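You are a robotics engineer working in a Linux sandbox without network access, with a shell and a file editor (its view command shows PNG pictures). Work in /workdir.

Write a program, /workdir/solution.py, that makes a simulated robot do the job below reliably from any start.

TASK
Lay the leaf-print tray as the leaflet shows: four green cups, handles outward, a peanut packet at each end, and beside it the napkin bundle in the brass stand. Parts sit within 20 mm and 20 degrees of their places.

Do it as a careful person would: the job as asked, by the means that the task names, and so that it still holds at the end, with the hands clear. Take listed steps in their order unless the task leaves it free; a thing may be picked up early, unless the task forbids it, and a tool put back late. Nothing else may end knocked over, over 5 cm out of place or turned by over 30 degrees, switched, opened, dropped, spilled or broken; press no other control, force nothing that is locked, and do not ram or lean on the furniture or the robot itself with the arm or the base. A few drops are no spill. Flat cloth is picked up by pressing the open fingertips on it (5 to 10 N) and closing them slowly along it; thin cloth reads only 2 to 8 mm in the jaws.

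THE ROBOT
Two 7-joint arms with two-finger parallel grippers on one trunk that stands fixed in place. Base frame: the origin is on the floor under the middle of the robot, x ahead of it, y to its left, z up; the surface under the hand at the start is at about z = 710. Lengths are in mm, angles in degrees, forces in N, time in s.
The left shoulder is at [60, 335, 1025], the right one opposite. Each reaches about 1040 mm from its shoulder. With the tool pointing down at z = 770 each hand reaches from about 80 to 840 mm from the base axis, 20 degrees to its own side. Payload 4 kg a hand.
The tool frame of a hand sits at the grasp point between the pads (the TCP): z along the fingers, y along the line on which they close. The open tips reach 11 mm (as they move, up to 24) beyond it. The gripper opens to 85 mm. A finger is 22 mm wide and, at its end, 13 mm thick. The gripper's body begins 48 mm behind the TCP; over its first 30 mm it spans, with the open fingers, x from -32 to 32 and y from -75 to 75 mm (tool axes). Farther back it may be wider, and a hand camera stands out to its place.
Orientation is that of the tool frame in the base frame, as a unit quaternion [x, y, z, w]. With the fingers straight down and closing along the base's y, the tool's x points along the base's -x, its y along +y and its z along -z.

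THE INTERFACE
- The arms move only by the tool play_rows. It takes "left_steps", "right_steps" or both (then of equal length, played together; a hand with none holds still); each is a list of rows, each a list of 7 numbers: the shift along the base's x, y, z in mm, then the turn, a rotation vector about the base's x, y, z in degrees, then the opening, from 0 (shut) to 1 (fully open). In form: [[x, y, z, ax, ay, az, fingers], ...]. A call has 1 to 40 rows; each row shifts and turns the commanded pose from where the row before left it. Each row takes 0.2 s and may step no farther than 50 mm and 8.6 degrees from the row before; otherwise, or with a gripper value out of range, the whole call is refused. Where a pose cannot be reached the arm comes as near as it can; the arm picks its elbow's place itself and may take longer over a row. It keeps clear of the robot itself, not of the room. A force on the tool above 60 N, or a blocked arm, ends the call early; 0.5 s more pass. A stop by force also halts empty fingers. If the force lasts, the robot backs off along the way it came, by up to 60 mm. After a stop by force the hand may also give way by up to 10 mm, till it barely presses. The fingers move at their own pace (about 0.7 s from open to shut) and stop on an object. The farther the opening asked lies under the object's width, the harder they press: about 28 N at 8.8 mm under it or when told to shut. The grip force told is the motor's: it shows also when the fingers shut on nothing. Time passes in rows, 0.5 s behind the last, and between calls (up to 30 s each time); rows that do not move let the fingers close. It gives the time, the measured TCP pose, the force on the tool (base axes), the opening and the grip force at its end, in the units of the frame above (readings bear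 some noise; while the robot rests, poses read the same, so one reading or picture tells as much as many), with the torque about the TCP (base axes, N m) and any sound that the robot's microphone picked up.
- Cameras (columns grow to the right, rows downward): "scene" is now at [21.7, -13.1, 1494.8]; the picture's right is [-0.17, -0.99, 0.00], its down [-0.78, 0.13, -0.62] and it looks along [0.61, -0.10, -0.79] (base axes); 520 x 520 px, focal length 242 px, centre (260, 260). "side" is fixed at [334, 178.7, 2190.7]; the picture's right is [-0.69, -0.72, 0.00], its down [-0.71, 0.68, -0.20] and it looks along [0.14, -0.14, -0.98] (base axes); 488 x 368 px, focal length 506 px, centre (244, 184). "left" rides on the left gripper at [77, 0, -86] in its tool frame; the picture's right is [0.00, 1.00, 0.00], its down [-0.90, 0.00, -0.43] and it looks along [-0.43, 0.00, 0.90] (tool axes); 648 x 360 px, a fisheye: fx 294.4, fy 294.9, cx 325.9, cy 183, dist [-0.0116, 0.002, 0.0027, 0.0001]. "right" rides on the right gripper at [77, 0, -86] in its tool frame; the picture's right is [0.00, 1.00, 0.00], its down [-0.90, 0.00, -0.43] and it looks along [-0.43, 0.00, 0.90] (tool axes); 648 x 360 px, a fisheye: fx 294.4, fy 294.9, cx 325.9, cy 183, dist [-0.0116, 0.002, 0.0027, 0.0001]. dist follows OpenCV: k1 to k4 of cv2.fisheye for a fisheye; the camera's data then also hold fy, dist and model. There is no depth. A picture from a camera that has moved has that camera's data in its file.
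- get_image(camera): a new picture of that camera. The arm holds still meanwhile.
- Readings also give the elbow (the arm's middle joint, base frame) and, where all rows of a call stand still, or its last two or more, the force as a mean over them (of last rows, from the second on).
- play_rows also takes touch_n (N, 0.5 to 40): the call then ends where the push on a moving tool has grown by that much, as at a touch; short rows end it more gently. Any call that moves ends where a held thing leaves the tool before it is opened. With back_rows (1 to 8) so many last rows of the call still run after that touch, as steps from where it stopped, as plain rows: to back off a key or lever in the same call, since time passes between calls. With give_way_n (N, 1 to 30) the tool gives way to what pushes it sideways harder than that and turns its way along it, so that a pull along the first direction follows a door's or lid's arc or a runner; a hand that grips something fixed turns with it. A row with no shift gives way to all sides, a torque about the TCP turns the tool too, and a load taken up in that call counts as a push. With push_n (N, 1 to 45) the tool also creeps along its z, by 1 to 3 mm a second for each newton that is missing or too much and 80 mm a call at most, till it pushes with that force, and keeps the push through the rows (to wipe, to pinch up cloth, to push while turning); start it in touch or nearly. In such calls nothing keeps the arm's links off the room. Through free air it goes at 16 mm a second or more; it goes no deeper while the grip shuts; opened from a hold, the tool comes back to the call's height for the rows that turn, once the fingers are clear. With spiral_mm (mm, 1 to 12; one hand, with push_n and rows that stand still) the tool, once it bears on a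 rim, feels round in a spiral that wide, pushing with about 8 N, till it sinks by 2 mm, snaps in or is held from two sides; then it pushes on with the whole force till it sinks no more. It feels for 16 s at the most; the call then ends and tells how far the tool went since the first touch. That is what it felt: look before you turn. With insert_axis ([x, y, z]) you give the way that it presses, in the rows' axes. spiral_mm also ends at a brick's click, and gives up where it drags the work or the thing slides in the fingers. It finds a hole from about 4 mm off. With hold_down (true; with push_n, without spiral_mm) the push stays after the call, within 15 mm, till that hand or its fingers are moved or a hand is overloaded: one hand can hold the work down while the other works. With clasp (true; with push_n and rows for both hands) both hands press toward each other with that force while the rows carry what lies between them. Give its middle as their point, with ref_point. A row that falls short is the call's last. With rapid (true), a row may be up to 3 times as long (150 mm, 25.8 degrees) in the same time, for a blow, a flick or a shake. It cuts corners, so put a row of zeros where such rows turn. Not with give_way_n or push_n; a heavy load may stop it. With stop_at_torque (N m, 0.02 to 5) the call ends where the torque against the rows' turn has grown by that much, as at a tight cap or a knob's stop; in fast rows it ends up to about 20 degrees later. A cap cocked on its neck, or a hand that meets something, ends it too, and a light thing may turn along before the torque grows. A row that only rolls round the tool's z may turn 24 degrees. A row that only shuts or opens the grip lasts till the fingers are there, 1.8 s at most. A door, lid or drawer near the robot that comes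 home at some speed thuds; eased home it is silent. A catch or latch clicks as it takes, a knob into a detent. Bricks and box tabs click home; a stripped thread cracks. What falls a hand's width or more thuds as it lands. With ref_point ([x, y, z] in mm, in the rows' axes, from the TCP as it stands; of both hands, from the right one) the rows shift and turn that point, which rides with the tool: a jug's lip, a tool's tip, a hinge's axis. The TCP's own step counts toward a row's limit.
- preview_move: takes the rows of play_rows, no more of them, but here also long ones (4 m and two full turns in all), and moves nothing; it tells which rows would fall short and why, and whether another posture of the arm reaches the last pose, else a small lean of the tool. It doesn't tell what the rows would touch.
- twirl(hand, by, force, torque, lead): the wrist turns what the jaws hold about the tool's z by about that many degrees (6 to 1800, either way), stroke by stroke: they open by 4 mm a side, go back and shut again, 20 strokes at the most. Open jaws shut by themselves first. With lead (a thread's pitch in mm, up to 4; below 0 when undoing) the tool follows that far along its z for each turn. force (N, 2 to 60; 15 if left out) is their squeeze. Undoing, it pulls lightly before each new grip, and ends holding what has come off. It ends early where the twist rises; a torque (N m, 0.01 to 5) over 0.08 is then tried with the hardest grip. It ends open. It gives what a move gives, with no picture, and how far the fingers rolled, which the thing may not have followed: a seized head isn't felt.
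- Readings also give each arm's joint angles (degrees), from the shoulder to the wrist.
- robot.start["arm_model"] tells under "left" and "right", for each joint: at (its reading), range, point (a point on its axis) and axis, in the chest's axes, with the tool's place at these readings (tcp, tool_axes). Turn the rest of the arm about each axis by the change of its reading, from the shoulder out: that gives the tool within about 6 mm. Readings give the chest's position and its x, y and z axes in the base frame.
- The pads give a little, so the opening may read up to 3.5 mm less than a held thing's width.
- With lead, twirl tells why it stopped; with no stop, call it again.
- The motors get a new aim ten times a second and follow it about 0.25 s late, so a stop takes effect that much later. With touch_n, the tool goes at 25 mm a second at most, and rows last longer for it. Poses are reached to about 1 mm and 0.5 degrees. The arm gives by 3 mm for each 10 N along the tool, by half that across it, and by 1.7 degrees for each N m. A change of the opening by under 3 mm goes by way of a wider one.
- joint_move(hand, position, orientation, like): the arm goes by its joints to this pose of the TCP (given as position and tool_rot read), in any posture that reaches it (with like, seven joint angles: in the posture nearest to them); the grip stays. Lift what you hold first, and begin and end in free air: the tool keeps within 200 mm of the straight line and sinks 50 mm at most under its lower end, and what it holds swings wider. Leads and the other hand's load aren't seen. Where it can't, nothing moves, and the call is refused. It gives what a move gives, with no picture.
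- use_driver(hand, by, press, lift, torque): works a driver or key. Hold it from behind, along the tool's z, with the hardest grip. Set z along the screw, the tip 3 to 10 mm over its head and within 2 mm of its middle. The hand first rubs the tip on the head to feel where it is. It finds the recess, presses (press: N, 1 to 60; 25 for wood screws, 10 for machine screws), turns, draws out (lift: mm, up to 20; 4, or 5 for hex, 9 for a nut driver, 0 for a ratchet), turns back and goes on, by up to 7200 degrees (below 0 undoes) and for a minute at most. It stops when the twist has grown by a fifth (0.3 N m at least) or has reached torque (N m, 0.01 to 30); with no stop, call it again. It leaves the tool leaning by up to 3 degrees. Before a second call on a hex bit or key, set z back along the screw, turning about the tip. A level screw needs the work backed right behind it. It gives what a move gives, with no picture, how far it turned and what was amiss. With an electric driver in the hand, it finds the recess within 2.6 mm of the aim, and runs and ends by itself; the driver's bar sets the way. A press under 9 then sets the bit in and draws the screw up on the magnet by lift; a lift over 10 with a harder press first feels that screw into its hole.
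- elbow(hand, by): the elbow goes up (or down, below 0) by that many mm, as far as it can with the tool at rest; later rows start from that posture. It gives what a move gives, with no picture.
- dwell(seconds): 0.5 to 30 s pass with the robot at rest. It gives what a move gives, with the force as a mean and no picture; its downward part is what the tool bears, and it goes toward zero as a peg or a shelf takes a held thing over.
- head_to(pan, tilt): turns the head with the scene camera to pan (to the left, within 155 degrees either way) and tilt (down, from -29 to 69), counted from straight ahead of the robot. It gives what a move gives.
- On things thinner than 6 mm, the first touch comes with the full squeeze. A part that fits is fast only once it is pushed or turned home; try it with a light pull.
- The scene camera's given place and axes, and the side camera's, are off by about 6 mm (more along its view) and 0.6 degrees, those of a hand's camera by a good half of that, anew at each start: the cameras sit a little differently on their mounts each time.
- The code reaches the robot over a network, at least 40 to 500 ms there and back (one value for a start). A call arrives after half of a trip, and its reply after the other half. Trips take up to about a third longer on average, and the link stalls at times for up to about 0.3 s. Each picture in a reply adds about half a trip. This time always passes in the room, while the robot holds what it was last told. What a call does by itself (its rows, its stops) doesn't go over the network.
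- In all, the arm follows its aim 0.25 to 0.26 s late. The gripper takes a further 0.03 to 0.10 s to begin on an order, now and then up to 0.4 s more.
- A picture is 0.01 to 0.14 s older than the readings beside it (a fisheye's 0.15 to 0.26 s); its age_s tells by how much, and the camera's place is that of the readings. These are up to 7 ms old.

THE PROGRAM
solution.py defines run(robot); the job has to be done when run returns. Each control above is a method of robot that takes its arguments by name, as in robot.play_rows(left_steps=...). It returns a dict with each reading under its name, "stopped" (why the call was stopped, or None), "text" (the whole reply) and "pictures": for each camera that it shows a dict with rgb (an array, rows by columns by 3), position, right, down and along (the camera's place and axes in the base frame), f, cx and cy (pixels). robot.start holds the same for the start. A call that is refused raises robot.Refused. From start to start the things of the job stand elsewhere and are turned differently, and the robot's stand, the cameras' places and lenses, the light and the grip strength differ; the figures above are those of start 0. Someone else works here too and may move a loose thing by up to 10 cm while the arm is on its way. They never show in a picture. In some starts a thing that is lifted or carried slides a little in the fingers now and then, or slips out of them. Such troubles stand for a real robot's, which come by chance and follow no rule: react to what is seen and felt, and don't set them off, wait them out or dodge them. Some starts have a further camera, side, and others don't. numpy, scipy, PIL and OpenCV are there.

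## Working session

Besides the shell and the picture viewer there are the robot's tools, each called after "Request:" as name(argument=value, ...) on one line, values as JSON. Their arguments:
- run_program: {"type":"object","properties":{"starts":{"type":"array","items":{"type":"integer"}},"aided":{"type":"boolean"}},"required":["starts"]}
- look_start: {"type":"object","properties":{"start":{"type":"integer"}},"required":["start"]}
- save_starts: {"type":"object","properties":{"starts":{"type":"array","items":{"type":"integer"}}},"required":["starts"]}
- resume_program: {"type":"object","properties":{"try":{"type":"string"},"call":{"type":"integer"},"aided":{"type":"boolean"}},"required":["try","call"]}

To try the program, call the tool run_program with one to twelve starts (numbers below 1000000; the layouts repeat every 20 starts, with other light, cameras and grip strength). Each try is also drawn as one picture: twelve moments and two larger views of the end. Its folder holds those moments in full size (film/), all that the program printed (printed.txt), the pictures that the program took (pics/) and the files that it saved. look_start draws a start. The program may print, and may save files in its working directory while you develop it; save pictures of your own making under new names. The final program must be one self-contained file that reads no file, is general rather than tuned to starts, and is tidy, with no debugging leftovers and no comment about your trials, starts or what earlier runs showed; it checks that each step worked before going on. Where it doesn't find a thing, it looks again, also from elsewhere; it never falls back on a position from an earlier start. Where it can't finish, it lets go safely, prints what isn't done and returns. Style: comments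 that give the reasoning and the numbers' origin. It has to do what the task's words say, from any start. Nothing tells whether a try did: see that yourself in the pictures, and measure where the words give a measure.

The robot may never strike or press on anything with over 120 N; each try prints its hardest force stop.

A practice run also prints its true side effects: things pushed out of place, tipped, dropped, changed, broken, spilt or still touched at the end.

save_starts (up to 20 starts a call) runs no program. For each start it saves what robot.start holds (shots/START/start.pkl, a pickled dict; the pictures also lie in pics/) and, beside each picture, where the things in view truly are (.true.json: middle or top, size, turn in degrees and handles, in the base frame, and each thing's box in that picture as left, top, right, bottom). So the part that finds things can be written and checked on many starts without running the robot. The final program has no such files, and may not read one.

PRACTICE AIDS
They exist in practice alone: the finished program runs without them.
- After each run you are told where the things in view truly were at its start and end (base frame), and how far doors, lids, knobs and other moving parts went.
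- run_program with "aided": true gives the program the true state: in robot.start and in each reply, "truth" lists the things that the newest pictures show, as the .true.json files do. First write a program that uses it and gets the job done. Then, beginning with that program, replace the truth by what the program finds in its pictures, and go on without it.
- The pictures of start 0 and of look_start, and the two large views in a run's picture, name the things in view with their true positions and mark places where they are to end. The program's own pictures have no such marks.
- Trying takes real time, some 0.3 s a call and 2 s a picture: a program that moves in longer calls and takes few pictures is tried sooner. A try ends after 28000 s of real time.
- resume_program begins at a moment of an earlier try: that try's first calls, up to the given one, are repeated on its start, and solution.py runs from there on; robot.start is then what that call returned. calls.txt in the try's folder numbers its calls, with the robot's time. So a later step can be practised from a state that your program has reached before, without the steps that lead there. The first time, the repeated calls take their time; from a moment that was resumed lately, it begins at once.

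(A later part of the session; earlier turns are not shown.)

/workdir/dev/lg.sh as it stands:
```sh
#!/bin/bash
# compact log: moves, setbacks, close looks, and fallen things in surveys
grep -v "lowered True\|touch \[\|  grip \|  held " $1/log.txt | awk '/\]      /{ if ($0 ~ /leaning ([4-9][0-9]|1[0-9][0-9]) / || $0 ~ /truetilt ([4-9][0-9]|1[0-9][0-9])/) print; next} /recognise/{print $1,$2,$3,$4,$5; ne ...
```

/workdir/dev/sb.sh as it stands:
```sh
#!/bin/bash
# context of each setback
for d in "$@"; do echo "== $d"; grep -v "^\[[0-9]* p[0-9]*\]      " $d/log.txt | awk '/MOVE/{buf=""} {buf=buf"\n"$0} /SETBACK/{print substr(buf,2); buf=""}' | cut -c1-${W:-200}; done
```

Request:
run_program(starts=[210,211,212,213,214,215,216,217,218,219])

```text
start 210: the program ran to its end; ended at 620 s after 272 calls; force stops 0; side effects: none; picture: runs/023_start210/film.png
truly, at the start (base frame, mm): green cup middle [543.0, -138.0, 750.0], turned -82.0 degrees; green cup middle [550.0, -257.0, 750.0], turned 59.0 degrees; green cup middle [459.0, -149.0, 750.0], turned -95.0 degrees; green cup middle [437.0, -328.0, 747.0], turned 87.0 degrees; peanut packet middle [523.0, 211.0, 728.0], turned -106.0 degrees; peanut packet middle [491.0, 94.0, 728.0], turned -92.0 degrees; brass napkin stand middle [491.0, 24.0, 752.0], turned 0.0 degrees; napkin bundle middle [491.0, -34.0, 770.0], turned 0.0 degrees; snack board middle [491.0, -49.0, 727.0], turned -90.0 degrees; leaflet middle [849.0, 274.0, 830.0], turned -90.0 degrees
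truly, at the end (base frame, mm): green cup middle [820.0, -154.0, 746.0], turned 0.0 degrees; green cup middle [814.0, -78.0, 746.0], turned 1.0 degrees; green cup middle [712.0, -80.0, 746.0], turned -178.0 degrees; green cup middle [710.0, -157.0, 746.0], turned -176.0 degrees; peanut packet middle [760.0, -4.0, 724.0], turned -88.0 degrees; peanut packet middle [765.0, -232.0, 724.0], turned -89.0 degrees; brass napkin stand middle [769.0, -383.0, 744.0], turned 1.0 degrees; napkin bundle middle [769.0, -382.0, 766.0], turned 1.0 degrees; paper napkin middle [682.0, 652.0, 743.0]; paper napkin middle [677.0, 661.0, 742.0]; paper napkin middle [680.0, 656.0, 741.0]; paper napkin middle [681.0, 664.0, 743.0]; snack packet middle [712.0, 577.0, 743.0], turned 89.0 degrees; zip bag middle [690.0, 663.0, 739.0]; snack packet middle [712.0, 576.0, 724.0], turned 90.0 degrees
Looking again: the hand met something on its way to the cup
The tray is laid.
clock 619.7 pics 61

start 211: the program ran to its end; ended at 689 s after 278 calls; force stops 0; side effects: none; picture: runs/023_start211/film.png
truly, at the start (base frame, mm): green cup middle [563.0, -202.0, 750.0], turned -68.0 degrees; green cup middle [536.0, -395.0, 748.0], turned 15.0 degrees; green cup middle [374.0, -206.0, 749.0], turned 38.0 degrees; green cup middle [356.0, -362.0, 744.0], turned 170.0 degrees; peanut packet middle [486.0, 137.0, 728.0], turned -109.0 degrees; peanut packet middle [475.0, 23.0, 728.0], turned -92.0 degrees; brass napkin stand middle [475.0, -47.0, 752.0], turned 0.0 degrees; napkin bundle middle [475.0, -105.0, 770.0], turned 0.0 degrees; snack board middle [475.0, -120.0, 727.0], turned -90.0 degrees; leaflet middle [814.0, 227.0, 830.0], turned -89.0 degrees
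truly, at the end (base frame, mm): green cup middle [816.0, -210.0, 746.0], turned 2.0 degrees; green cup middle [812.0, -129.0, 746.0], turned 5.0 degrees; green cup middle [711.0, -133.0, 746.0], turned 178.0 degrees; green cup middle [713.0, -211.0, 746.0], turned 178.0 degrees; peanut packet middle [764.0, -287.0, 724.0], turned -89.0 degrees; peanut packet middle [760.0, -58.0, 724.0], turned -88.0 degrees; brass napkin stand middle [770.0, -436.0, 744.0], turned 1.0 degrees; napkin bundle middle [768.0, -436.0, 766.0], turned 1.0 degrees; paper napkin middle [677.0, 611.0, 742.0]; paper napkin middle [682.0, 602.0, 743.0]; paper napkin middle [681.0, 614.0, 743.0]; zip bag middle [690.0, 613.0, 739.0]; snack packet middle [712.0, 527.0, 743.0], turned 89.0 degrees; napkin holder middle [672.0, 654.0, 727.0], turned 39.0 degrees; snack packet middle [712.0, 526.0, 724.0], turned 90.0 degrees
Looking again: no hold of the packet
The tray is laid.
clock 688.8 pics 61

start 212: the program ran to its end; ended at 537 s after 234 calls; force stops 0; side effects: none; picture: runs/023_start212/film.png
truly, at the start (base frame, mm): green cup middle [564.0, -184.0, 750.0], turned -113.0 degrees; green cup middle [590.0, -341.0, 745.0], turned 36.0 degrees; green cup middle [391.0, -205.0, 750.0], turned 94.0 degrees; green cup middle [416.0, -406.0, 745.0], turned -157.0 degrees; peanut packet middle [475.0, 107.0, 728.0], turned -87.0 degrees; peanut packet middle [475.0, 23.0, 728.0], turned -92.0 degrees; brass napkin stand middle [475.0, -47.0, 752.0], turned 0.0 degrees; napkin bundle middle [475.0, -105.0, 770.0], turned 0.0 degrees; snack board middle [475.0, -120.0, 727.0], turned -90.0 degrees; teaspoon middle [700.0, -525.0, 717.0], turned 5.0 degrees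; leaflet middle [830.0, 222.0, 830.0], turned -90.0 degrees; placemat middle [757.0, -175.0, 710.0]; teaspoon middle [705.0, -575.0, 717.0], turned -4.0 degrees; leaf-print serving tray middle [762.0, -172.0, 720.0], turned -89.0 degrees
truly, at the end (base frame, mm): green cup middle [712.0, -132.0, 746.0], turned 180.0 degrees; green cup middle [816.0, -130.0, 746.0], turned 3.0 degrees; green cup middle [712.0, -211.0, 746.0], turned 176.0 degrees; green cup middle [817.0, -208.0, 746.0], turned 0.0 degrees; peanut packet middle [764.0, -286.0, 724.0], turned -89.0 degrees; peanut packet middle [761.0, -55.0, 724.0], turned -89.0 degrees; brass napkin stand middle [767.0, -436.0, 744.0], turned 1.0 degrees; napkin bundle middle [766.0, -434.0, 766.0], turned 1.0 degrees; paper napkin middle [677.0, 611.0, 742.0]; paper napkin middle [682.0, 602.0, 743.0]; paper napkin middle [681.0, 614.0, 743.0]; zip bag middle [690.0, 613.0, 739.0]; snack packet middle [712.0, 527.0, 743.0], turned 89.0 degrees; napkin holder middle [672.0, 654.0, 727.0], turned 39.0 degrees; snack packet middle [712.0, 526.0, 724.0], turned 90.0 degrees
The tray is laid.
clock 537.1 pics 52

start 213: the program ran to its end; ended at 677 s after 288 calls; force stops 0; side effects: none; picture: runs/023_start213/film.png
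truly, at the start (base frame, mm): green cup middle [697.0, -63.0, 750.0], turned 37.0 degrees; green cup middle [711.0, -160.0, 750.0], turned 5.0 degrees; green cup middle [549.0, -72.0, 750.0], turned -66.0 degrees; green cup middle [508.0, -230.0, 744.0], turned -170.0 degrees; peanut packet middle [645.0, 295.0, 724.0], turned -162.0 degrees; peanut packet middle [615.0, 156.0, 728.0], turned -90.0 degrees; brass napkin stand middle [617.0, 86.0, 752.0], turned 2.0 degrees; napkin bundle middle [618.0, 29.0, 770.0], turned 2.0 degrees; snack board middle [619.0, 14.0, 727.0], turned -88.0 degrees
truly, at the end (base frame, mm): green cup middle [966.0, -57.0, 746.0], turned 2.0 degrees; green cup middle [966.0, 20.0, 746.0], turned 1.0 degrees; green cup middle [861.0, 18.0, 746.0], turned 179.0 degrees; green cup middle [861.0, -58.0, 746.0], turned -177.0 degrees; peanut packet middle [911.0, 94.0, 724.0], turned -88.0 degrees; peanut packet middle [915.0, -134.0, 724.0], turned -89.0 degrees; brass napkin stand middle [920.0, -283.0, 744.0], turned 1.0 degrees; napkin bundle middle [921.0, -282.0, 766.0], turned 1.0 degrees
Looking again: the hand met something on its way to the packet
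The tray is laid.
clock 677.3 pics 65

start 214: the program ran to its end; ended at 524 s after 236 calls; force stops 0; side effects: none; picture: runs/023_start214/film.png
truly, at the start (base frame, mm): green cup middle [680.0, -129.0, 748.0], turned 135.0 degrees; green cup middle [668.0, -333.0, 750.0], turned -46.0 degrees; green cup middle [508.0, -131.0, 750.0], turned -132.0 degrees; green cup middle [487.0, -289.0, 750.0], turned -93.0 degrees; peanut packet middle [662.0, 211.0, 723.0], turned -80.0 degrees; peanut packet middle [645.0, 83.0, 728.0], turned -93.0 degrees; brass napkin stand middle [575.0, 3.0, 752.0], turned 0.0 degrees; napkin bundle middle [575.0, -55.0, 770.0], turned 0.0 degrees; snack board middle [575.0, -70.0, 727.0], turned -90.0 degrees; teaspoon middle [800.0, -475.0, 717.0], turned 5.0 degrees; placemat middle [857.0, -125.0, 710.0]; leaf-print serving tray middle [862.0, -122.0, 720.0], turned -89.0 degrees; teaspoon middle [805.0, -525.0, 717.0], turned -4.0 degrees
truly, at the end (base frame, mm): green cup middle [813.0, -81.0, 746.0], turned -179.0 degrees; green cup middle [915.0, -78.0, 746.0], turned 4.0 degrees; green cup middle [811.0, -159.0, 746.0], turned -179.0 degrees; green cup middle [917.0, -156.0, 746.0], turned 1.0 degrees; peanut packet middle [855.0, -8.0, 724.0], turned -94.0 degrees; peanut packet middle [867.0, -234.0, 724.0], turned -90.0 degrees; brass napkin stand middle [867.0, -384.0, 744.0], turned 1.0 degrees; napkin bundle middle [868.0, -383.0, 766.0], turned 1.0 degrees
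The tray is laid.
clock 524.3 pics 52

start 215: the program ran to its end; ended at 551 s after 233 calls; force stops 0; side effects: none; picture: runs/023_start215/film.png
truly, at the start (base frame, mm): green cup middle [675.0, -97.0, 750.0], turned 32.0 degrees; green cup middle [694.0, -266.0, 744.0], turned -5.0 degrees; green cup middle [495.0, -85.0, 750.0], turned -123.0 degrees; green cup middle [552.0, -228.0, 750.0], turned -161.0 degrees; peanut packet middle [599.0, 235.0, 728.0], turned -40.0 degrees; peanut packet middle [575.0, 123.0, 728.0], turned -91.0 degrees; brass napkin stand middle [576.0, 53.0, 752.0], turned 1.0 degrees; napkin bundle middle [576.0, -5.0, 770.0], turned 1.0 degrees; snack board middle [576.0, -20.0, 727.0], turned -89.0 degrees
truly, at the end (base frame, mm): green cup middle [917.0, -108.0, 746.0], turned -1.0 degrees; green cup middle [914.0, -30.0, 746.0], turned 0.0 degrees; green cup middle [811.0, -31.0, 746.0], turned 179.0 degrees; green cup middle [811.0, -110.0, 746.0], turned -180.0 degrees; peanut packet middle [867.0, -185.0, 724.0], turned -91.0 degrees; peanut packet middle [861.0, 44.0, 724.0], turned -91.0 degrees; brass napkin stand middle [868.0, -334.0, 744.0], turned 1.0 degrees; napkin bundle middle [866.0, -335.0, 766.0], turned 1.0 degrees
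The tray is laid.
clock 551.1 pics 52

start 216: the program ran to its end; ended at 749 s after 288 calls; force stops 0; side effects: none; picture: runs/023_start216/film.png
truly, at the start (base frame, mm): green cup middle [736.0, -200.0, 749.0], turned -137.0 degrees; green cup middle [704.0, -299.0, 750.0], turned 161.0 degrees; green cup middle [518.0, -164.0, 745.0], turned 114.0 degrees; green cup middle [515.0, -341.0, 745.0], turned 104.0 degrees; peanut packet middle [614.0, 172.0, 728.0], turned 91.0 degrees; peanut packet middle [634.0, 63.0, 728.0], turned -92.0 degrees; brass napkin stand middle [634.0, -7.0, 752.0], turned 0.0 degrees; napkin bundle middle [633.0, -65.0, 770.0], turned 0.0 degrees; snack board middle [633.0, -80.0, 727.0], turned -90.0 degrees
truly, at the end (base frame, mm): green cup middle [863.0, -80.0, 746.0], turned -180.0 degrees; green cup middle [863.0, -161.0, 746.0], turned 175.0 degrees; green cup middle [965.0, -81.0, 746.0], turned 3.0 degrees; green cup middle [965.0, -159.0, 746.0], turned -2.0 degrees; peanut packet middle [914.0, -6.0, 724.0], turned -89.0 degrees; peanut packet middle [914.0, -236.0, 724.0], turned -88.0 degrees; brass napkin stand middle [920.0, -385.0, 744.0], turned 1.0 degrees; napkin bundle middle [920.0, -386.0, 766.0], turned 1.0 degrees
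The tray is laid.
clock 748.2 pics 62

start 217: the program ran to its end; ended at 616 s after 270 calls; force stops 0; side effects: none; picture: runs/023_start217/film.png
truly, at the start (base frame, mm): green cup middle [679.0, -97.0, 748.0], turned 166.0 degrees; green cup middle [662.0, -182.0, 750.0], turned 5.0 degrees; green cup middle [464.0, -70.0, 748.0], turned -50.0 degrees; green cup middle [489.0, -288.0, 747.0], turned 162.0 degrees; peanut packet middle [622.0, 212.0, 728.0], turned 87.0 degrees; peanut packet middle [586.0, 128.0, 728.0], turned -96.0 degrees; brass napkin stand middle [581.0, 58.0, 752.0], turned -4.0 degrees; napkin bundle middle [577.0, 0.0, 770.0], turned -4.0 degrees; snack board middle [576.0, -15.0, 727.0], turned -94.0 degrees; placemat middle [858.0, -74.0, 710.0]; leaf-print serving tray middle [862.0, -72.0, 720.0], turned -88.0 degrees
truly, at the end (base frame, mm): green cup middle [811.0, -31.0, 746.0], turned 180.0 degrees; green cup middle [916.0, -30.0, 746.0], turned 0.0 degrees; green cup middle [918.0, -108.0, 746.0], turned 0.0 degrees; green cup middle [811.0, -108.0, 746.0], turned 177.0 degrees; peanut packet middle [864.0, 44.0, 724.0], turned -87.0 degrees; peanut packet middle [867.0, -187.0, 724.0], turned -90.0 degrees; brass napkin stand middle [867.0, -335.0, 744.0], turned 1.0 degrees; napkin bundle middle [867.0, -334.0, 766.0], turned 1.0 degrees
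The tray is laid.
clock 615.6 pics 59

start 218: the program ran to its end; ended at 838 s after 380 calls; force stops 0; side effects: none; picture: runs/023_start218/film.png
truly, at the start (base frame, mm): green cup middle [558.0, -123.0, 750.0], turned 95.0 degrees; green cup middle [597.0, -259.0, 745.0], turned -66.0 degrees; green cup middle [386.0, -88.0, 750.0], turned -128.0 degrees; green cup middle [450.0, -288.0, 750.0], turned -101.0 degrees; peanut packet middle [475.0, 207.0, 728.0], turned -87.0 degrees; peanut packet middle [475.0, 123.0, 728.0], turned -92.0 degrees; brass napkin stand middle [475.0, 53.0, 752.0], turned 0.0 degrees; napkin bundle middle [475.0, -5.0, 770.0], turned 0.0 degrees; snack board middle [475.0, -20.0, 727.0], turned -90.0 degrees; placemat middle [758.0, -74.0, 710.0]; leaf-print serving tray middle [762.0, -72.0, 720.0], turned -88.0 degrees; teaspoon middle [700.0, -425.0, 717.0], turned 5.0 degrees; leaflet middle [839.0, 327.0, 830.0], turned -91.0 degrees; teaspoon middle [705.0, -475.0, 717.0], turned -4.0 degrees
truly, at the end (base frame, mm): green cup middle [710.0, -33.0, 746.0], turned -180.0 degrees; green cup middle [814.0, -30.0, 746.0], turned 1.0 degrees; green cup middle [710.0, -110.0, 746.0], turned 178.0 degrees; green cup middle [816.0, -106.0, 746.0], turned -1.0 degrees; peanut packet middle [767.0, -184.0, 724.0], turned -90.0 degrees; peanut packet middle [760.0, 44.0, 724.0], turned -89.0 degrees; brass napkin stand middle [768.0, -333.0, 744.0], turned 1.0 degrees; napkin bundle middle [769.0, -334.0, 766.0], turned 1.0 degrees; snack packet middle [711.0, 627.0, 743.0], turned 89.0 degrees; paper napkin middle [682.0, 702.0, 743.0]
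Looking again: no hold of the cup
Looking again: no hold of the cup
Looking again: no hold of the cup
Looking again: no hold of the cup
The tray is laid.
clock 837.5 pics 86

start 219: the program ran to its end; ended at 631 s after 237 calls; force stops 0; side effects: none; picture: runs/023_start219/film.png
truly, at the start (base frame, mm): green cup middle [602.0, -168.0, 750.0], turned 175.0 degrees; green cup middle [611.0, -293.0, 750.0], turned 101.0 degrees; green cup middle [470.0, -127.0, 746.0], turned -78.0 degrees; green cup middle [493.0, -344.0, 750.0], turned 33.0 degrees; peanut packet middle [594.0, 134.0, 728.0], turned -89.0 degrees; peanut packet middle [591.0, 50.0, 728.0], turned -94.0 degrees; brass napkin stand middle [589.0, -20.0, 752.0], turned -2.0 degrees; napkin bundle middle [588.0, -78.0, 770.0], turned -2.0 degrees; snack board middle [587.0, -93.0, 727.0], turned -92.0 degrees; placemat middle [858.0, -174.0, 710.0]; leaf-print serving tray middle [862.0, -172.0, 720.0], turned -88.0 degrees
truly, at the end (base frame, mm): green cup middle [812.0, -209.0, 746.0], turned 179.0 degrees; green cup middle [811.0, -130.0, 746.0], turned -179.0 degrees; green cup middle [916.0, -207.0, 746.0], turned 1.0 degrees; green cup middle [913.0, -128.0, 746.0], turned 2.0 degrees; peanut packet middle [868.0, -286.0, 724.0], turned -89.0 degrees; peanut packet middle [862.0, -55.0, 724.0], turned -89.0 degrees; brass napkin stand middle [868.0, -435.0, 744.0], turned 1.0 degrees; napkin bundle middle [866.0, -436.0, 766.0], turned 1.0 degrees
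The tray is laid.
clock 631.2 pics 53
```

```bash
cd /workdir && W=210 bash dev/sb.sh runs/023_start210 runs/023_start211 runs/023_start213 runs/023_start218 runs/022_start208; for s in 210 211 213; do echo == $s; bash dev/lg.sh runs/023_start$s | grep -A3 SETBACK; done; grep -h "next_move\|MOVE" runs/023_start219/log.txt runs/023_start216/log.txt | awk '{print $1,$3,$4,$(NF)}' | tr '\n' ';'
```

```text
== runs/023_start210
[108 p10] MOVE cup at (542, -127, 718), turned -82, leaning 0 -> [ 805.  -157.2  714. ] yaw 1 tip 0 | right pitch 24 tcp [-1.  -1.  62.2] cost 0.7 room [ 9.6 11.5] 1s
[120 p11]    close cup at (542, -127, 718), turned -82, leaning 0 q0.98 
[122 p11]    stop play_rows row 11 (right hand): touch [ 540.6 -125.6  791.3] [-0.6 -0.5  1.9]
[125 p11]    failed pick q0.55
[125 p11] SETBACK the hand met something on its way to the cup
== runs/023_start211
[548 p46] MOVE packet at (474, 21, 718), turned -2, leaning 0 -> [759.3 -58.5 728. ] yaw 1 tip 15 | right pitch 24 tcp [ 1.8  0.  25.5] cost 2.1 room [10.  11.4] 2s
[560 p47]    close packet at (474, 21, 718), turned -2, leaning 0 q0.59 
[568 p47]    failed pick q0.85
[570 p47] SETBACK no hold of the packet
== runs/023_start213
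[442 p43] MOVE packet at (612, 157, 718), turned -1, leaning 0 -> [ 913.5 -133.8  728. ] yaw 1 tip 15 | right pitch 42 tcp [ 6.6  0.  25. ] cost 2.4 room [10.   9.3] 7s
[464 p44]    close packet at (612, 157, 718), turned -1, leaning 0 q0.61 
[467 p44]    stop play_rows row 12 (right hand): touch [618.9 158.3 751.9] [0.3 0.1 0.5]
[470 p44]    failed pick q0.58
[470 p44] SETBACK the hand met something on its way to the packet
== runs/023_start218
[100 p10] MOVE cup at (558, -132, 718), turned 94, leaning 0 -> [ 804.  -108.6  714. ] yaw 1 tip 0 | right pitch 24 tcp [-1.  -1.  62.2] cost 1.0 room [82.5 11.5] 1s
[113 p11]    close cup at (558, -132, 718), turned 94, leaning 0 q0.91 
[119 p11]    grip 58.4 [ 0.7 -0.2  1.1] [-0.01, 0.02, 0.04]
[121 p11]    stop play_rows row 9 (right hand): the held thing left the tool [ 654.3 -123.7  817.5] [ 0.2 -0.2 -0.5]
[125 p11] SETBACK no hold of the cup
[240 p22] MOVE cup at (451, -279, 718), turned -100, leaning 0 -> [ 804.  -108.6  714. ] yaw 1 tip 0 | right pitch 24 tcp [-1.  -1.  62.2] cost 1.2 room [73.1 11.5] 1s
[256 p23]    close cup at (451, -279, 718), turned -103, leaning 0 q0.93 
[263 p23]    grip 58.4 [-0.2 -0.2  0.1] [0.03, 0.0, 0.03]
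[265 p23]    stop play_rows row 12 (right hand): the held thing left the tool [ 652.8 -181.9  816.1] [-0.4 -0.1  0.7]
[270 p23] SETBACK no hold of the cup
[295 p28] MOVE cup at (584, -215, 714), turned -55, leaning 11 -> [ 804.  -108.6  714. ] yaw 1 tip 0 | right pitch 13 tcp [-1.  -1.  62.2] cost 0.5 room [40.  11.5] 1s
[308 p29]    close cup at (584, -215, 714), turned -58, leaning 11 q0.76 
[315 p29]    grip 58.3 [ 0.8  0.5 -0.9] [0.02, -0.01, 0.01]
[322 p29]    stop play_rows row 9 (right hand): the held thing left the tool [ 713.8 -112.5  816.3] [-0.1 -0.5 -0.4]
[326 p29] SETBACK no hold of the cup
[349 p34] MOVE cup at (709, -119, 717), turned -27, leaning 0 -> [ 804.  -108.6  714. ] yaw 1 tip 0 | right pitch 24 tcp [-1.  -1.  62.2] cost 0.5 room [72.1 11.5] 1s
[362 p35]    close cup at (709, -119, 717), turned -27, leaning 0 q0.58 
[369 p35]    grip 58.3 [ 0.3 -1.   0.7] [0.03, -0.02, 0.0]
[369 p35]    stop play_rows row 8 (right hand): the held thing left the tool [ 707.7 -119.9  817. ] [-0.2 -0.1  0.6]
[372 p35] SETBACK no hold of the cup
== runs/022_start208
[490 p43] MOVE packet at (570, 102, 718), turned -2, leaning 0 -> [ 868.2 -234.8  728. ] yaw 1 tip 15 | right pitch 33 tcp [10.2  0.  25.5] cost 2.0 room [10.  10.4] 6s
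[509 p44]    close packet at (570, 102, 718), turned -2, leaning 0 q0.56 
[517 p44]    failed pick q0.64
[519 p44] SETBACK no hold of the packet
== 210
[125 p11] SETBACK the hand met something on its way to the cup
[155 p16] recognise True 6s
[155 p16] MOVE cup at (532, -191, 718) t -81 l 0 -> [ 805. -157.2 714. ] yaw 1 tip 0 | right pitch 24 cost 0.6 room [34.1 11.5] 1s
[170 p17] close cup at (532, -191, 718) t -81 l 0 q0.97 
== 211
[570 p47] SETBACK no hold of the packet
[604 p52] recognise True 6s
[604 p52] MOVE packet at (498, 102, 718) t 1 l 0 -> [759.3 -58.5 728. ] yaw 1 tip 15 | right pitch 24 cost 1.8 room [10. 11.4] 2s
[620 p53] close packet at (498, 102, 718) t 1 l 0 q0.55 
== 213
[470 p44] SETBACK the hand met something on its way to the packet
[496 p49] recognise True 12s
[496 p49] MOVE packet at (591, 108, 718) t -2 l 0 -> [ 913.5 -133.8 733.7] yaw 1 tip 21 | right pitch 33 cost 2.5 room [10. 14.4] 8s
[522 p50] close packet at (591, 108, 718) t -2 l 0 q0.54 
[69 MOVE cup 2s;[135 MOVE cup 1s;[193 MOVE cup 1s;[238 MOVE cup 0s;[306 MOVE stand 0s;[398 MOVE bundle 0s;[479 MOVE packet 8s;[542 MOVE packet 2s;[59 MOVE cup 2s;[124 MOVE cup 12s;[179 MOVE cup 1s;[230 MOVE cup 1s;[279 MOVE cup 0s;[349 MOVE stand 0s;[431 MOVE bundle 0s;[506 MOVE packet 8s;[563 MOVE packet 19s;[621 MOVE packet 2s;
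```

```bash
cd /workdir && cat src/*.py > solution.py && cp solution.py tmp/final_024.py && grep -n -i "open(\|pickle\|truth\|start [0-9]\|trial\|debug\|print(" solution.py
```

```text
1581:                print('Looking again:', setback)
1598:        print('Stopped by an error:', repr(error))
1602:    print('Not done: ' + '; '.join(undone) if undone else 'The tray is laid.')
```

Request:
run_program(starts=[3020,3041,3062,3083,3104,3125,3146,3167,3188,3209,3230,3251])

```text
start 3020: the program ran to its end; ended at 570 s after 250 calls; force stops 0; side effects: none; picture: runs/024_start3020/film.png
truly, at the start (base frame, mm): green cup middle [574.0, -223.0, 750.0], turned 170.0 degrees; green cup middle [522.0, -380.0, 750.0], turned 36.0 degrees; green cup middle [406.0, -209.0, 750.0], turned -31.0 degrees; green cup middle [402.0, -393.0, 749.0], turned 31.0 degrees; peanut packet middle [451.0, 132.0, 728.0], turned 147.0 degrees; peanut packet middle [475.0, 23.0, 728.0], turned -92.0 degrees; brass napkin stand middle [475.0, -47.0, 752.0], turned 0.0 degrees; napkin bundle middle [475.0, -105.0, 770.0], turned 0.0 degrees; snack board middle [475.0, -120.0, 727.0], turned -90.0 degrees; placemat middle [757.0, -175.0, 710.0]; leaf-print serving tray middle [762.0, -172.0, 719.0], turned -89.0 degrees
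truly, at the end (base frame, mm): green cup middle [714.0, -132.0, 746.0], turned 178.0 degrees; green cup middle [814.0, -131.0, 746.0], turned 1.0 degrees; green cup middle [712.0, -212.0, 746.0], turned -177.0 degrees; green cup middle [815.0, -209.0, 746.0], turned 3.0 degrees; peanut packet middle [761.0, -57.0, 724.0], turned -88.0 degrees; peanut packet middle [764.0, -286.0, 724.0], turned -89.0 degrees; brass napkin stand middle [768.0, -435.0, 744.0], turned 1.0 degrees; napkin bundle middle [768.0, -435.0, 766.0], turned 1.0 degrees; paper napkin middle [682.0, 602.0, 743.0]; paper napkin middle [681.0, 614.0, 743.0]; zip bag middle [690.0, 613.0, 739.0]; snack packet middle [712.0, 527.0, 743.0], turned 89.0 degrees; napkin holder middle [672.0, 654.0, 727.0], turned 39.0 degrees; snack packet middle [712.0, 526.0, 724.0], turned 90.0 degrees
The tray is laid.

start 3041: the program ran to its end; ended at 562 s after 232 calls; force stops 0; side effects: none; picture: runs/024_start3041/film.png
truly, at the start (base frame, mm): green cup middle [464.0, -227.0, 750.0], turned -133.0 degrees; green cup middle [476.0, -374.0, 750.0], turned 49.0 degrees; green cup middle [365.0, -265.0, 750.0], turned 74.0 degrees; green cup middle [326.0, -382.0, 747.0], turned -87.0 degrees; peanut packet middle [396.0, 134.0, 728.0], turned 120.0 degrees; peanut packet middle [451.0, 27.0, 728.0], turned -94.0 degrees; brass napkin stand middle [449.0, -43.0, 752.0], turned -2.0 degrees; napkin bundle middle [446.0, -100.0, 770.0], turned -2.0 degrees; snack board middle [446.0, -115.0, 727.0], turned -92.0 degrees; teaspoon middle [650.0, -525.0, 717.0], turned 5.0 degrees; teaspoon middle [655.0, -575.0, 717.0], turned -4.0 degrees; placemat middle [707.0, -175.0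, 710.0]; leaf-print serving tray middle [712.0, -172.0, 720.0], turned -89.0 degrees; coaster middle [740.0, -680.0, 713.0], turned -80.0 degrees; milk jug middle [890.0, -550.0, 760.0], turned 60.0 degrees
truly, at the end (base frame, mm): green cup middle [764.0, -209.0, 746.0], turned 3.0 degrees; green cup middle [765.0, -131.0, 746.0], turned 2.0 degrees; green cup middle [660.0, -131.0, 746.0], turned 179.0 degrees; green cup middle [661.0, -214.0, 746.0], turned 177.0 degrees; peanut packet middle [708.0, -57.0, 724.0], turned -88.0 degrees; peanut packet middle [715.0, -285.0, 724.0], turned -89.0 degrees; brass napkin stand middle [717.0, -436.0, 744.0], turned 1.0 degrees; napkin bundle middle [718.0, -435.0, 766.0], turned 1.0 degrees; paper napkin middle [627.0, 611.0, 742.0]; paper napkin middle [632.0, 602.0, 743.0]; paper napkin middle [630.0, 606.0, 741.0]; paper napkin middle [631.0, 614.0, 743.0]; zip bag middle [640.0, 613.0, 739.0]; snack packet middle [662.0, 527.0, 743.0], turned 89.0 degrees; napkin holder middle [622.0, 654.0, 727.0], turned 39.0 degrees; snack packet middle [662.0, 526.0, 724.0], turned 90.0 degrees
The tray is laid.

start 3062: the program ran to its end; ended at 758 s after 332 calls; force stops 0; side effects: none; picture: runs/024_start3062/film.png
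truly, at the start (base frame, mm): green cup middle [586.0, -120.0, 750.0], turned -104.0 degrees; green cup middle [633.0, -245.0, 745.0], turned -51.0 degrees; green cup middle [444.0, -80.0, 750.0], turned 48.0 degrees; green cup middle [452.0, -233.0, 750.0], turned 74.0 degrees; peanut packet middle [580.0, 261.0, 724.0], turned -19.0 degrees; peanut packet middle [534.0, 126.0, 728.0], turned -95.0 degrees; brass napkin stand middle [530.0, 56.0, 752.0], turned -3.0 degrees; napkin bundle middle [527.0, -2.0, 770.0], turned -3.0 degrees; leaflet middle [880.0, 325.0, 830.0], turned -89.0 degrees; snack board middle [527.0, -17.0, 727.0], turned -93.0 degrees; snack packet middle [762.0, 627.0, 743.0], turned 89.0 degrees; snack packet middle [762.0, 626.0, 724.0], turned 90.0 degrees
truly, at the end (base frame, mm): green cup middle [763.0, -31.0, 746.0], turned -180.0 degrees; green cup middle [867.0, -29.0, 746.0], turned 3.0 degrees; green cup middle [867.0, -109.0, 746.0], turned -4.0 degrees; green cup middle [764.0, -109.0, 746.0], turned 178.0 degrees; peanut packet middle [815.0, 44.0, 724.0], turned -88.0 degrees; peanut packet middle [816.0, -186.0, 724.0], turned -89.0 degrees; brass napkin stand middle [819.0, -334.0, 744.0], turned 1.0 degrees; napkin bundle middle [817.0, -334.0, 766.0], turned 1.0 degrees
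Looking again: no hold of the cup
Looking again: no hold of the packet
Looking again: no hold of the packet
The tray is laid.

start 3083: the program ran to its end; ended at 670 s after 284 calls; force stops 0; side effects: none; picture: runs/024_start3083/film.png
truly, at the start (base frame, mm): green cup middle [626.0, -181.0, 750.0], turned 33.0 degrees; green cup middle [573.0, -406.0, 744.0], turned -119.0 degrees; green cup middle [458.0, -222.0, 750.0], turned 178.0 degrees; green cup middle [453.0, -355.0, 750.0], turned -138.0 degrees; peanut packet middle [525.0, 107.0, 728.0], turned -87.0 degrees; peanut packet middle [525.0, 23.0, 728.0], turned -92.0 degrees; brass napkin stand middle [525.0, -47.0, 752.0], turned 0.0 degrees; napkin bundle middle [525.0, -105.0, 770.0], turned 0.0 degrees; snack board middle [525.0, -120.0, 727.0], turned -90.0 degrees; leaflet middle [894.0, 228.0, 830.0], turned -91.0 degrees; teaspoon middle [750.0, -525.0, 717.0], turned 5.0 degrees
truly, at the end (base frame, mm): green cup middle [865.0, -208.0, 746.0], turned 1.0 degrees; green cup middle [863.0, -131.0, 746.0], turned 3.0 degrees; green cup middle [760.0, -133.0, 746.0], turned 180.0 degrees; green cup middle [764.0, -211.0, 746.0], turned 180.0 degrees; peanut packet middle [815.0, -287.0, 724.0], turned -89.0 degrees; peanut packet middle [812.0, -58.0, 724.0], turned -87.0 degrees; brass napkin stand middle [819.0, -435.0, 744.0], turned 1.0 degrees; napkin bundle middle [818.0, -436.0, 766.0], turned 1.0 degrees
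Looking again: no hold of the cup
Looking again: no hold of the cup
The tray is laid.

start 3104: the program ran to its end; ended at 530 s after 235 calls; force stops 0; side effects: none; picture: runs/024_start3104/film.png
truly, at the start (base frame, mm): green cup middle [580.0, -253.0, 747.0], turned 87.0 degrees; green cup middle [564.0, -381.0, 750.0], turned 17.0 degrees; green cup middle [400.0, -247.0, 750.0], turned 81.0 degrees; green cup middle [360.0, -386.0, 746.0], turned -98.0 degrees; peanut packet middle [454.0, 72.0, 727.0], turned 35.0 degrees; peanut packet middle [465.0, -53.0, 728.0], turned -90.0 degrees; brass napkin stand middle [467.0, -123.0, 752.0], turned 2.0 degrees; napkin bundle middle [468.0, -181.0, 770.0], turned 2.0 degrees; snack board middle [469.0, -196.0, 727.0], turned -88.0 degrees; teaspoon middle [700.0, -575.0, 717.0], turned 5.0 degrees; teaspoon middle [705.0, -625.0, 717.0], turned -4.0 degrees; placemat middle [757.0, -225.0, 710.0]; leaf-print serving tray middle [762.0, -222.0, 719.0], turned -89.0 degrees
truly, at the end (base frame, mm): green cup middle [819.0, -181.0, 746.0], turned 1.0 degrees; green cup middle [819.0, -260.0, 746.0], turned -1.0 degrees; green cup middle [712.0, -185.0, 746.0], turned 179.0 degrees; green cup middle [715.0, -262.0, 746.0], turned -174.0 degrees; peanut packet middle [770.0, -337.0, 724.0], turned -90.0 degrees; peanut packet middle [759.0, -107.0, 724.0], turned -89.0 degrees; brass napkin stand middle [768.0, -487.0, 744.0], turned 1.0 degrees; napkin bundle middle [768.0, -485.0, 766.0], turned 1.0 degrees; paper napkin middle [677.0, 561.0, 742.0]; paper napkin middle [682.0, 552.0, 743.0]; paper napkin middle [681.0, 564.0, 743.0]; zip bag middle [690.0, 563.0, 739.0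]; napkin holder middle [672.0, 604.0, 727.0], turned 39.0 degrees; snack packet middle [712.0, 477.0, 743.0], turned 89.0 degrees; snack packet middle [712.0, 476.0, 724.0], turned 90.0 degrees
The tray is laid.

start 3125: the program ran to its end; ended at 922 s after 339 calls; force stops 0; side effects: none; picture: runs/024_start3125/film.png
truly, at the start (base frame, mm): green cup middle [710.0, -105.0, 750.0], turned 113.0 degrees; green cup middle [707.0, -275.0, 750.0], turned -74.0 degrees; green cup middle [511.0, -92.0, 746.0], turned -96.0 degrees; green cup middle [558.0, -278.0, 749.0], turned 135.0 degrees; peanut packet middle [653.0, 253.0, 728.0], turned 84.0 degrees; peanut packet middle [625.0, 136.0, 728.0], turned -92.0 degrees; brass napkin stand middle [625.0, 66.0, 752.0], turned 0.0 degrees; napkin bundle middle [624.0, 8.0, 770.0], turned 0.0 degrees; snack board middle [624.0, -7.0, 727.0], turned -90.0 degrees
truly, at the end (base frame, mm): green cup middle [968.0, -108.0, 746.0], turned 2.0 degrees; green cup middle [962.0, -31.0, 746.0], turned 1.0 degrees; green cup middle [864.0, -111.0, 746.0], turned 178.0 degrees; green cup middle [861.0, -32.0, 746.0], turned -179.0 degrees; peanut packet middle [658.0, 267.0, 725.0], turned 86.0 degrees; peanut packet middle [916.0, -186.0, 724.0], turned -87.0 degrees; brass napkin stand middle [918.0, -336.0, 744.0], turned 1.0 degrees; napkin bundle middle [917.0, -336.0, 766.0], turned 1.0 degrees
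Looking again: the hand met something on its way to the packet
Looking again: no hold of the packet
Not done: 1 of 2 packet(s) not in place

start 3146: the program ran to its end; ended at 713 s after 284 calls; force stops 0; side effects: none; picture: runs/024_start3146/film.png
truly, at the start (base frame, mm): green cup middle [671.0, -177.0, 750.0], turned 118.0 degrees; green cup middle [634.0, -367.0, 744.0], turned -108.0 degrees; green cup middle [565.0, -125.0, 750.0], turned 177.0 degrees; green cup middle [520.0, -279.0, 750.0], turned -151.0 degrees; peanut packet middle [608.0, 179.0, 728.0], turned 31.0 degrees; peanut packet middle [617.0, 67.0, 728.0], turned -95.0 degrees; brass napkin stand middle [613.0, -3.0, 752.0], turned -3.0 degrees; napkin bundle middle [611.0, -60.0, 770.0], turned -3.0 degrees; snack board middle [610.0, -75.0, 727.0], turned -93.0 degrees
truly, at the end (base frame, mm): green cup middle [966.0, -159.0, 746.0], turned 1.0 degrees; green cup middle [964.0, -84.0, 746.0], turned -1.0 degrees; green cup middle [864.0, -160.0, 746.0], turned 180.0 degrees; green cup middle [861.0, -83.0, 746.0], turned 176.0 degrees; peanut packet middle [913.0, -10.0, 724.0], turned -87.0 degrees; peanut packet middle [915.0, -235.0, 724.0], turned -90.0 degrees; brass napkin stand middle [915.0, -386.0, 744.0], turned 1.0 degrees; napkin bundle middle [916.0, -386.0, 766.0], turned 1.0 degrees
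The tray is laid.

start 3167: the program ran to its end; ended at 815 s after 313 calls; force stops 0; side effects: none; picture: runs/024_start3167/film.png
truly, at the start (base frame, mm): green cup middle [541.0, -277.0, 750.0], turned -139.0 degrees; green cup middle [553.0, -389.0, 750.0], turned -99.0 degrees; green cup middle [362.0, -221.0, 747.0], turned 67.0 degrees; green cup middle [391.0, -374.0, 750.0], turned -85.0 degrees; peanut packet middle [499.0, 147.0, 727.0], turned 46.0 degrees; peanut packet middle [466.0, 37.0, 728.0], turned 86.0 degrees; brass napkin stand middle [443.0, -48.0, 752.0], turned 12.0 degrees; napkin bundle middle [470.0, -108.0, 770.0], turned 1.0 degrees; snack board middle [470.0, -123.0, 727.0], turned -89.0 degrees; teaspoon middle [700.0, -525.0, 717.0], turned 5.0 degrees; teaspoon middle [705.0, -575.0, 717.0], turned -4.0 degrees; leaflet middle [813.0, 228.0, 830.0], turned -92.0 degrees; placemat middle [757.0, -175.0, 710.0]; leaf-print serving tray middle [762.0, -172.0, 719.0], turned -89.0 degrees
truly, at the end (base frame, mm): green cup middle [712.0, -133.0, 746.0], turned -175.0 degrees; green cup middle [815.0, -130.0, 746.0], turned 3.0 degrees; green cup middle [816.0, -214.0, 746.0], turned -5.0 degrees; green cup middle [713.0, -211.0, 746.0], turned -178.0 degrees; peanut packet middle [762.0, -55.0, 724.0], turned -90.0 degrees; peanut packet middle [763.0, -289.0, 724.0], turned -89.0 degrees; brass napkin stand middle [766.0, -435.0, 744.0], turned 1.0 degrees; napkin bundle middle [766.0, -435.0, 766.0], turned 1.0 degrees; paper napkin middle [682.0, 602.0, 743.0]; paper napkin middle [681.0, 614.0, 743.0]; zip bag middle [690.0, 613.0, 739.0]; snack packet middle [712.0, 527.0, 743.0],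 turned 89.0 degrees; napkin holder middle [672.0, 654.0, 727.0], turned 39.0 degrees; snack packet middle [712.0, 526.0, 724.0], turned 90.0 degrees
Looking again: no hold of the cup
Looking again: the hand met something on its way to the packet
The tray is laid.

start 3188: the program ran to its end; ended at 1087 s after 429 calls; force stops 0; side effects: none; picture: runs/024_start3188/film.png
truly, at the start (base frame, mm): green cup middle [639.0, -137.0, 750.0], turned 130.0 degrees; green cup middle [672.0, -257.0, 748.0], turned 171.0 degrees; green cup middle [464.0, -132.0, 748.0], turned -52.0 degrees; green cup middle [490.0, -321.0, 747.0], turned 153.0 degrees; peanut packet middle [577.0, 200.0, 728.0], turned -103.0 degrees; peanut packet middle [571.0, 102.0, 728.0], turned -93.0 degrees; brass napkin stand middle [570.0, 32.0, 752.0], turned -1.0 degrees; napkin bundle middle [570.0, -26.0, 770.0], turned -1.0 degrees; snack board middle [569.0, -41.0, 727.0], turned -91.0 degrees
truly, at the end (base frame, mm): green cup middle [914.0, -158.0, 746.0], turned 1.0 degrees; green cup middle [813.0, -81.0, 746.0], turned 178.0 degrees; green cup middle [913.0, -80.0, 746.0], turned 2.0 degrees; green cup middle [813.0, -159.0, 746.0], turned -179.0 degrees; peanut packet middle [814.0, -141.0, 788.0], turned -96.0 degrees; peanut packet middle [864.0, -237.0, 724.0], turned -87.0 degrees; brass napkin stand middle [869.0, -386.0, 744.0], turned 1.0 degrees; napkin bundle middle [870.0, -385.0, 766.0], turned 1.0 degrees
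Looking again: no hold of the cup
Looking again: the hand met something on its way to the packet
Looking again: no hold of the packet
Not done: 1 of 2 packet(s) not in place

start 3209: the program ran to its end; ended at 544 s after 236 calls; force stops 0; side effects: none; picture: runs/024_start3209/film.png
truly, at the start (base frame, mm): green cup middle [481.0, -142.0, 750.0], turned 125.0 degrees; green cup middle [450.0, -296.0, 746.0], turned -12.0 degrees; green cup middle [337.0, -92.0, 750.0], turned 31.0 degrees; green cup middle [352.0, -255.0, 750.0], turned 102.0 degrees; peanut packet middle [507.0, 246.0, 728.0], turned -58.0 degrees; peanut packet middle [411.0, 132.0, 728.0], turned -93.0 degrees; brass napkin stand middle [410.0, 62.0, 752.0], turned -1.0 degrees; napkin bundle middle [408.0, 4.0, 770.0], turned -1.0 degrees; teaspoon middle [650.0, -425.0, 717.0], turned 5.0 degrees; teaspoon middle [655.0, -475.0, 717.0], turned -4.0 degrees; leaflet middle [780.0, 322.0, 830.0], turned -90.0 degrees; snack board middle [408.0, -11.0, 727.0], turned -91.0 degrees; placemat middle [708.0, -74.0, 710.0]; leaf-print serving tray middle [712.0, -72.0, 720.0], turned -88.0 degrees; milk jug middle [890.0, -450.0, 760.0], turned 60.0 degrees; coaster middle [740.0, -580.0, 713.0], turned -80.0 degrees
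truly, at the end (base frame, mm): green cup middle [766.0, -29.0, 746.0], turned 1.0 degrees; green cup middle [666.0, -110.0, 746.0], turned -177.0 degrees; green cup middle [665.0, -33.0, 746.0], turned 178.0 degrees; green cup middle [771.0, -107.0, 746.0], turned -3.0 degrees; peanut packet middle [710.0, 44.0, 724.0], turned -89.0 degrees; peanut packet middle [717.0, -185.0, 724.0], turned -88.0 degrees; brass napkin stand middle [715.0, -336.0, 744.0], turned 1.0 degrees; napkin bundle middle [715.0, -336.0, 766.0], turned 1.0 degrees; snack packet middle [661.0, 627.0, 743.0], turned 89.0 degrees; paper napkin middle [632.0, 702.0, 743.0]; paper napkin middle [627.0, 711.0, 742.0]; paper napkin middle [631.0, 714.0, 743.0]; snack packet middle [661.0, 626.0, 724.0], turned 90.0 degrees; teaspoon middle [655.0, -475.0, 717.0], turned -4.0 degrees; zip bag middle [640.0, 713.0, 739.0]; teaspoon middle [650.0, -425.0, 717.0], turned 5.0 degrees
The tray is laid.

start 3230: the program ran to its end; ended at 504 s after 232 calls; force stops 0; side effects: none; picture: runs/024_start3230/film.png
truly, at the start (base frame, mm): green cup middle [543.0, -138.0, 750.0], turned -82.0 degrees; green cup middle [550.0, -257.0, 750.0], turned 59.0 degrees; green cup middle [459.0, -149.0, 750.0], turned -95.0 degrees; green cup middle [437.0, -328.0, 747.0], turned 87.0 degrees; peanut packet middle [523.0, 211.0, 728.0], turned -106.0 degrees; peanut packet middle [491.0, 94.0, 728.0], turned -92.0 degrees; brass napkin stand middle [491.0, 24.0, 752.0], turned 0.0 degrees; napkin bundle middle [491.0, -34.0, 770.0], turned 0.0 degrees; snack board middle [491.0, -49.0, 727.0], turned -90.0 degrees; leaflet middle [849.0, 275.0, 830.0], turned -90.0 degrees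; placemat middle [758.0, -124.0, 710.0]; leaf-print serving tray middle [762.0, -122.0, 720.0], turned -88.0 degrees; teaspoon middle [700.0, -475.0, 717.0], turned 5.0 degrees
truly, at the end (base frame, mm): green cup middle [817.0, -160.0, 746.0], turned 0.0 degrees; green cup middle [816.0, -79.0, 746.0], turned 3.0 degrees; green cup middle [713.0, -165.0, 746.0], turned -176.0 degrees; green cup middle [707.0, -84.0, 746.0], turned 178.0 degrees; peanut packet middle [761.0, -8.0, 724.0], turned -88.0 degrees; peanut packet middle [765.0, -238.0, 724.0], turned -88.0 degrees; brass napkin stand middle [768.0, -387.0, 744.0], turned 1.0 degrees; napkin bundle middle [769.0, -386.0, 766.0], turned 1.0 degrees; paper napkin middle [682.0, 652.0, 743.0]; paper napkin middle [677.0, 661.0, 742.0]; paper napkin middle [681.0, 664.0, 743.0]; snack packet middle [711.0, 577.0, 743.0], turned 89.0 degrees; zip bag middle [690.0, 663.0, 739.0]; snack packet middle [711.0, 576.0, 724.0], turned 90.0 degrees
The tray is laid.

start 3251: the program ran to its end; ended at 562 s after 254 calls; force stops 0; side effects: none; picture: runs/024_start3251/film.png
truly, at the start (base frame, mm): green cup middle [563.0, -202.0, 750.0], turned -68.0 degrees; green cup middle [536.0, -395.0, 748.0], turned 15.0 degrees; green cup middle [374.0, -206.0, 749.0], turned 38.0 degrees; green cup middle [356.0, -362.0, 744.0], turned 170.0 degrees; peanut packet middle [486.0, 137.0, 728.0], turned -109.0 degrees; peanut packet middle [475.0, 23.0, 728.0], turned -92.0 degrees; brass napkin stand middle [475.0, -47.0, 752.0], turned 0.0 degrees; napkin bundle middle [475.0, -105.0, 770.0], turned 0.0 degrees; leaflet middle [814.0, 227.0, 830.0], turned -89.0 degrees; snack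 board middle [475.0, -120.0, 727.0], turned -90.0 degrees; teaspoon middle [700.0, -525.0, 717.0], turned 5.0 degrees; teaspoon middle [705.0, -575.0, 717.0], turned -4.0 degrees; placemat middle [758.0, -175.0, 710.0]; leaf-print serving tray middle [762.0, -172.0, 719.0], turned -88.0 degrees
truly, at the end (base frame, mm): green cup middle [818.0, -207.0, 746.0], turned 3.0 degrees; green cup middle [813.0, -130.0, 746.0], turned 3.0 degrees; green cup middle [713.0, -132.0, 746.0], turned 177.0 degrees; green cup middle [713.0, -210.0, 746.0], turned 178.0 degrees; peanut packet middle [766.0, -286.0, 724.0], turned -89.0 degrees; peanut packet middle [761.0, -55.0, 724.0], turned -89.0 degrees; brass napkin stand middle [767.0, -436.0, 744.0], turned 1.0 degrees; napkin bundle middle [769.0, -435.0, 766.0], turned 1.0 degrees; paper napkin middle [677.0, 611.0, 742.0]; paper napkin middle [682.0, 602.0, 743.0]; paper napkin middle [681.0, 614.0, 743.0]; zip bag middle [690.0, 613.0, 739.0]; snack packet middle [711.0, 527.0, 743.0], turned 89.0 degrees; napkin holder middle [671.0, 654.0, 727.0], turned 39.0 degrees; snack packet middle [711.0, 526.0, 724.0], turned 90.0 degrees
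The tray is laid.
```

View /workdir/runs/024_start3188/film.png

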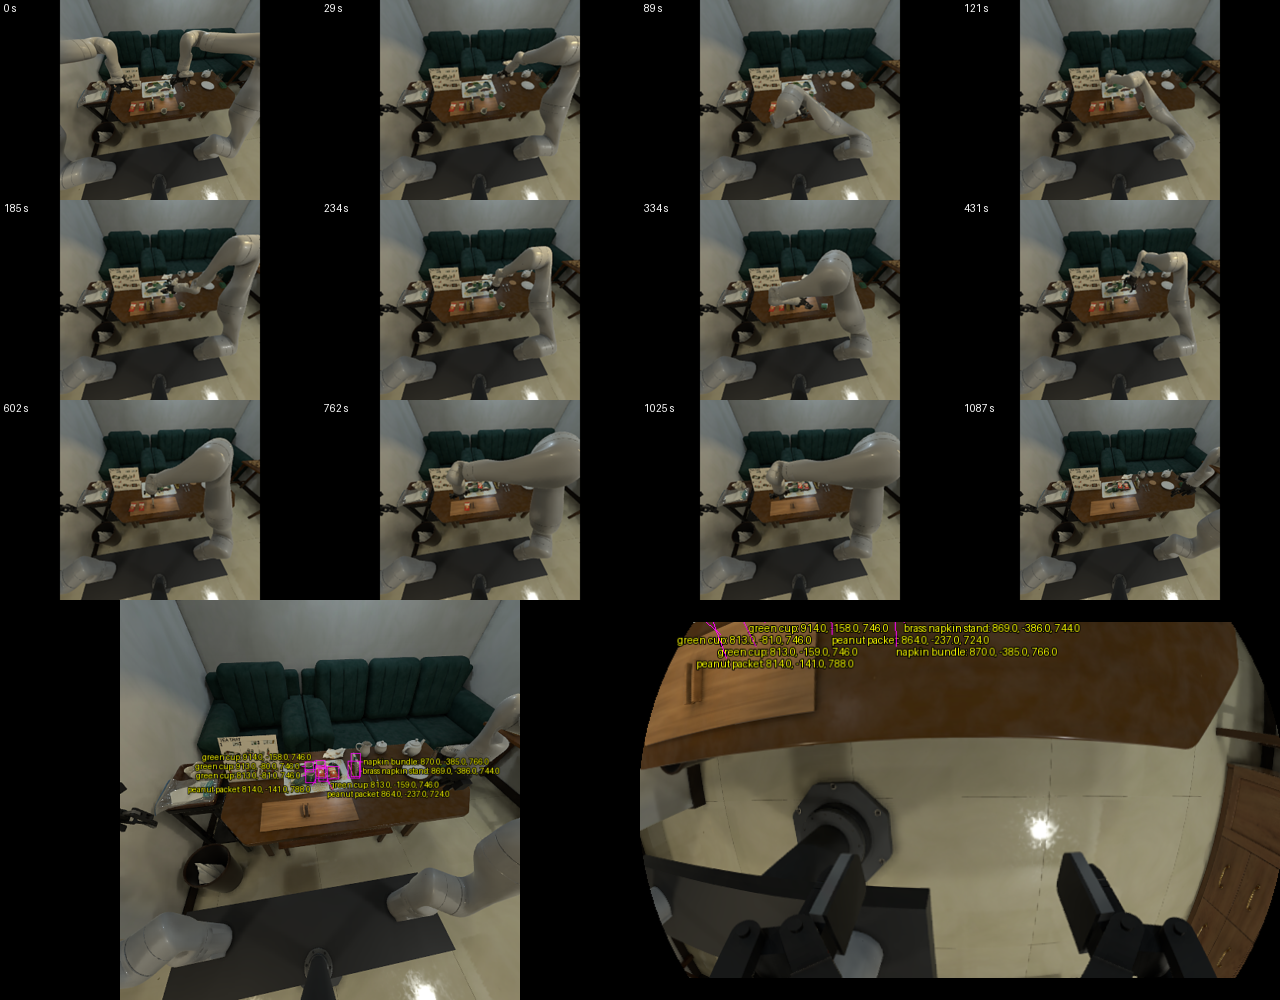

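```bash
cd /workdir && ls runs/024_start3188 runs/024_start3188/pics | head -20; sed -n '255,345p' runs/024_start3188/calls.txt | cut -c1-150 | grep -v "joint_move\|get_image" | head -70
```

```text
runs/024_start3188:
calls.txt
film
film.png
pics
printed.txt
solution.py

runs/024_start3188/pics:
000_left.json
000_left.png
000_right.json
000_right.png
000_scene.json
000_scene.png
000_side.json
000_side.png
006_right.json
006_right.png
010_right.json
257 667.9 s preview_move
258 670.1 s play_rows
260 673.0 s play_rows
261 676.1 s play_rows
262 678.9 s play_rows
264 684.7 s play_rows
267 689.6 s play_rows
270 696.6 s play_rows
273 700.6 s play_rows
276 704.6 s play_rows
279 722.9 s preview_move
280 725.0 s play_rows
282 728.0 s play_rows
283 731.1 s play_rows
284 732.9 s play_rows
285 736.9 s play_rows
286 741.8 s play_rows
287 743.3 s play_rows
288 745.8 s play_rows
290 749.5 s play_rows
293 754.5 s play_rows
296 761.4 s play_rows
299 765.4 s play_rows
302 769.3 s play_rows
305 781.1 s play_rows
308 785.5 s play_rows
311 791.4 s play_rows
314 796.3 s play_rows
317 801.1 s play_rows
320 826.2 s preview_move
321 828.3 s play_rows
323 831.3 s play_rows
324 834.5 s play_rows
325 836.1 s play_rows
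326 839.0 s play_rows
327 841.9 s play_rows
328 845.7 s play_rows
329 848.1 s play_rows
331 851.6 s play_rows
332 853.8 s play_rows
333 855.8 s play_rows
334 857.4 s play_rows
335 861.0 s play_rows
336 862.5 s play_rows
338 865.3 s play_rows
340 869.7 s play_rows
343 874.8 s play_rows
```

```bash
cd /workdir && cat src/*.py dev/wrap.py > solution.py
```

```text
(no output)
```

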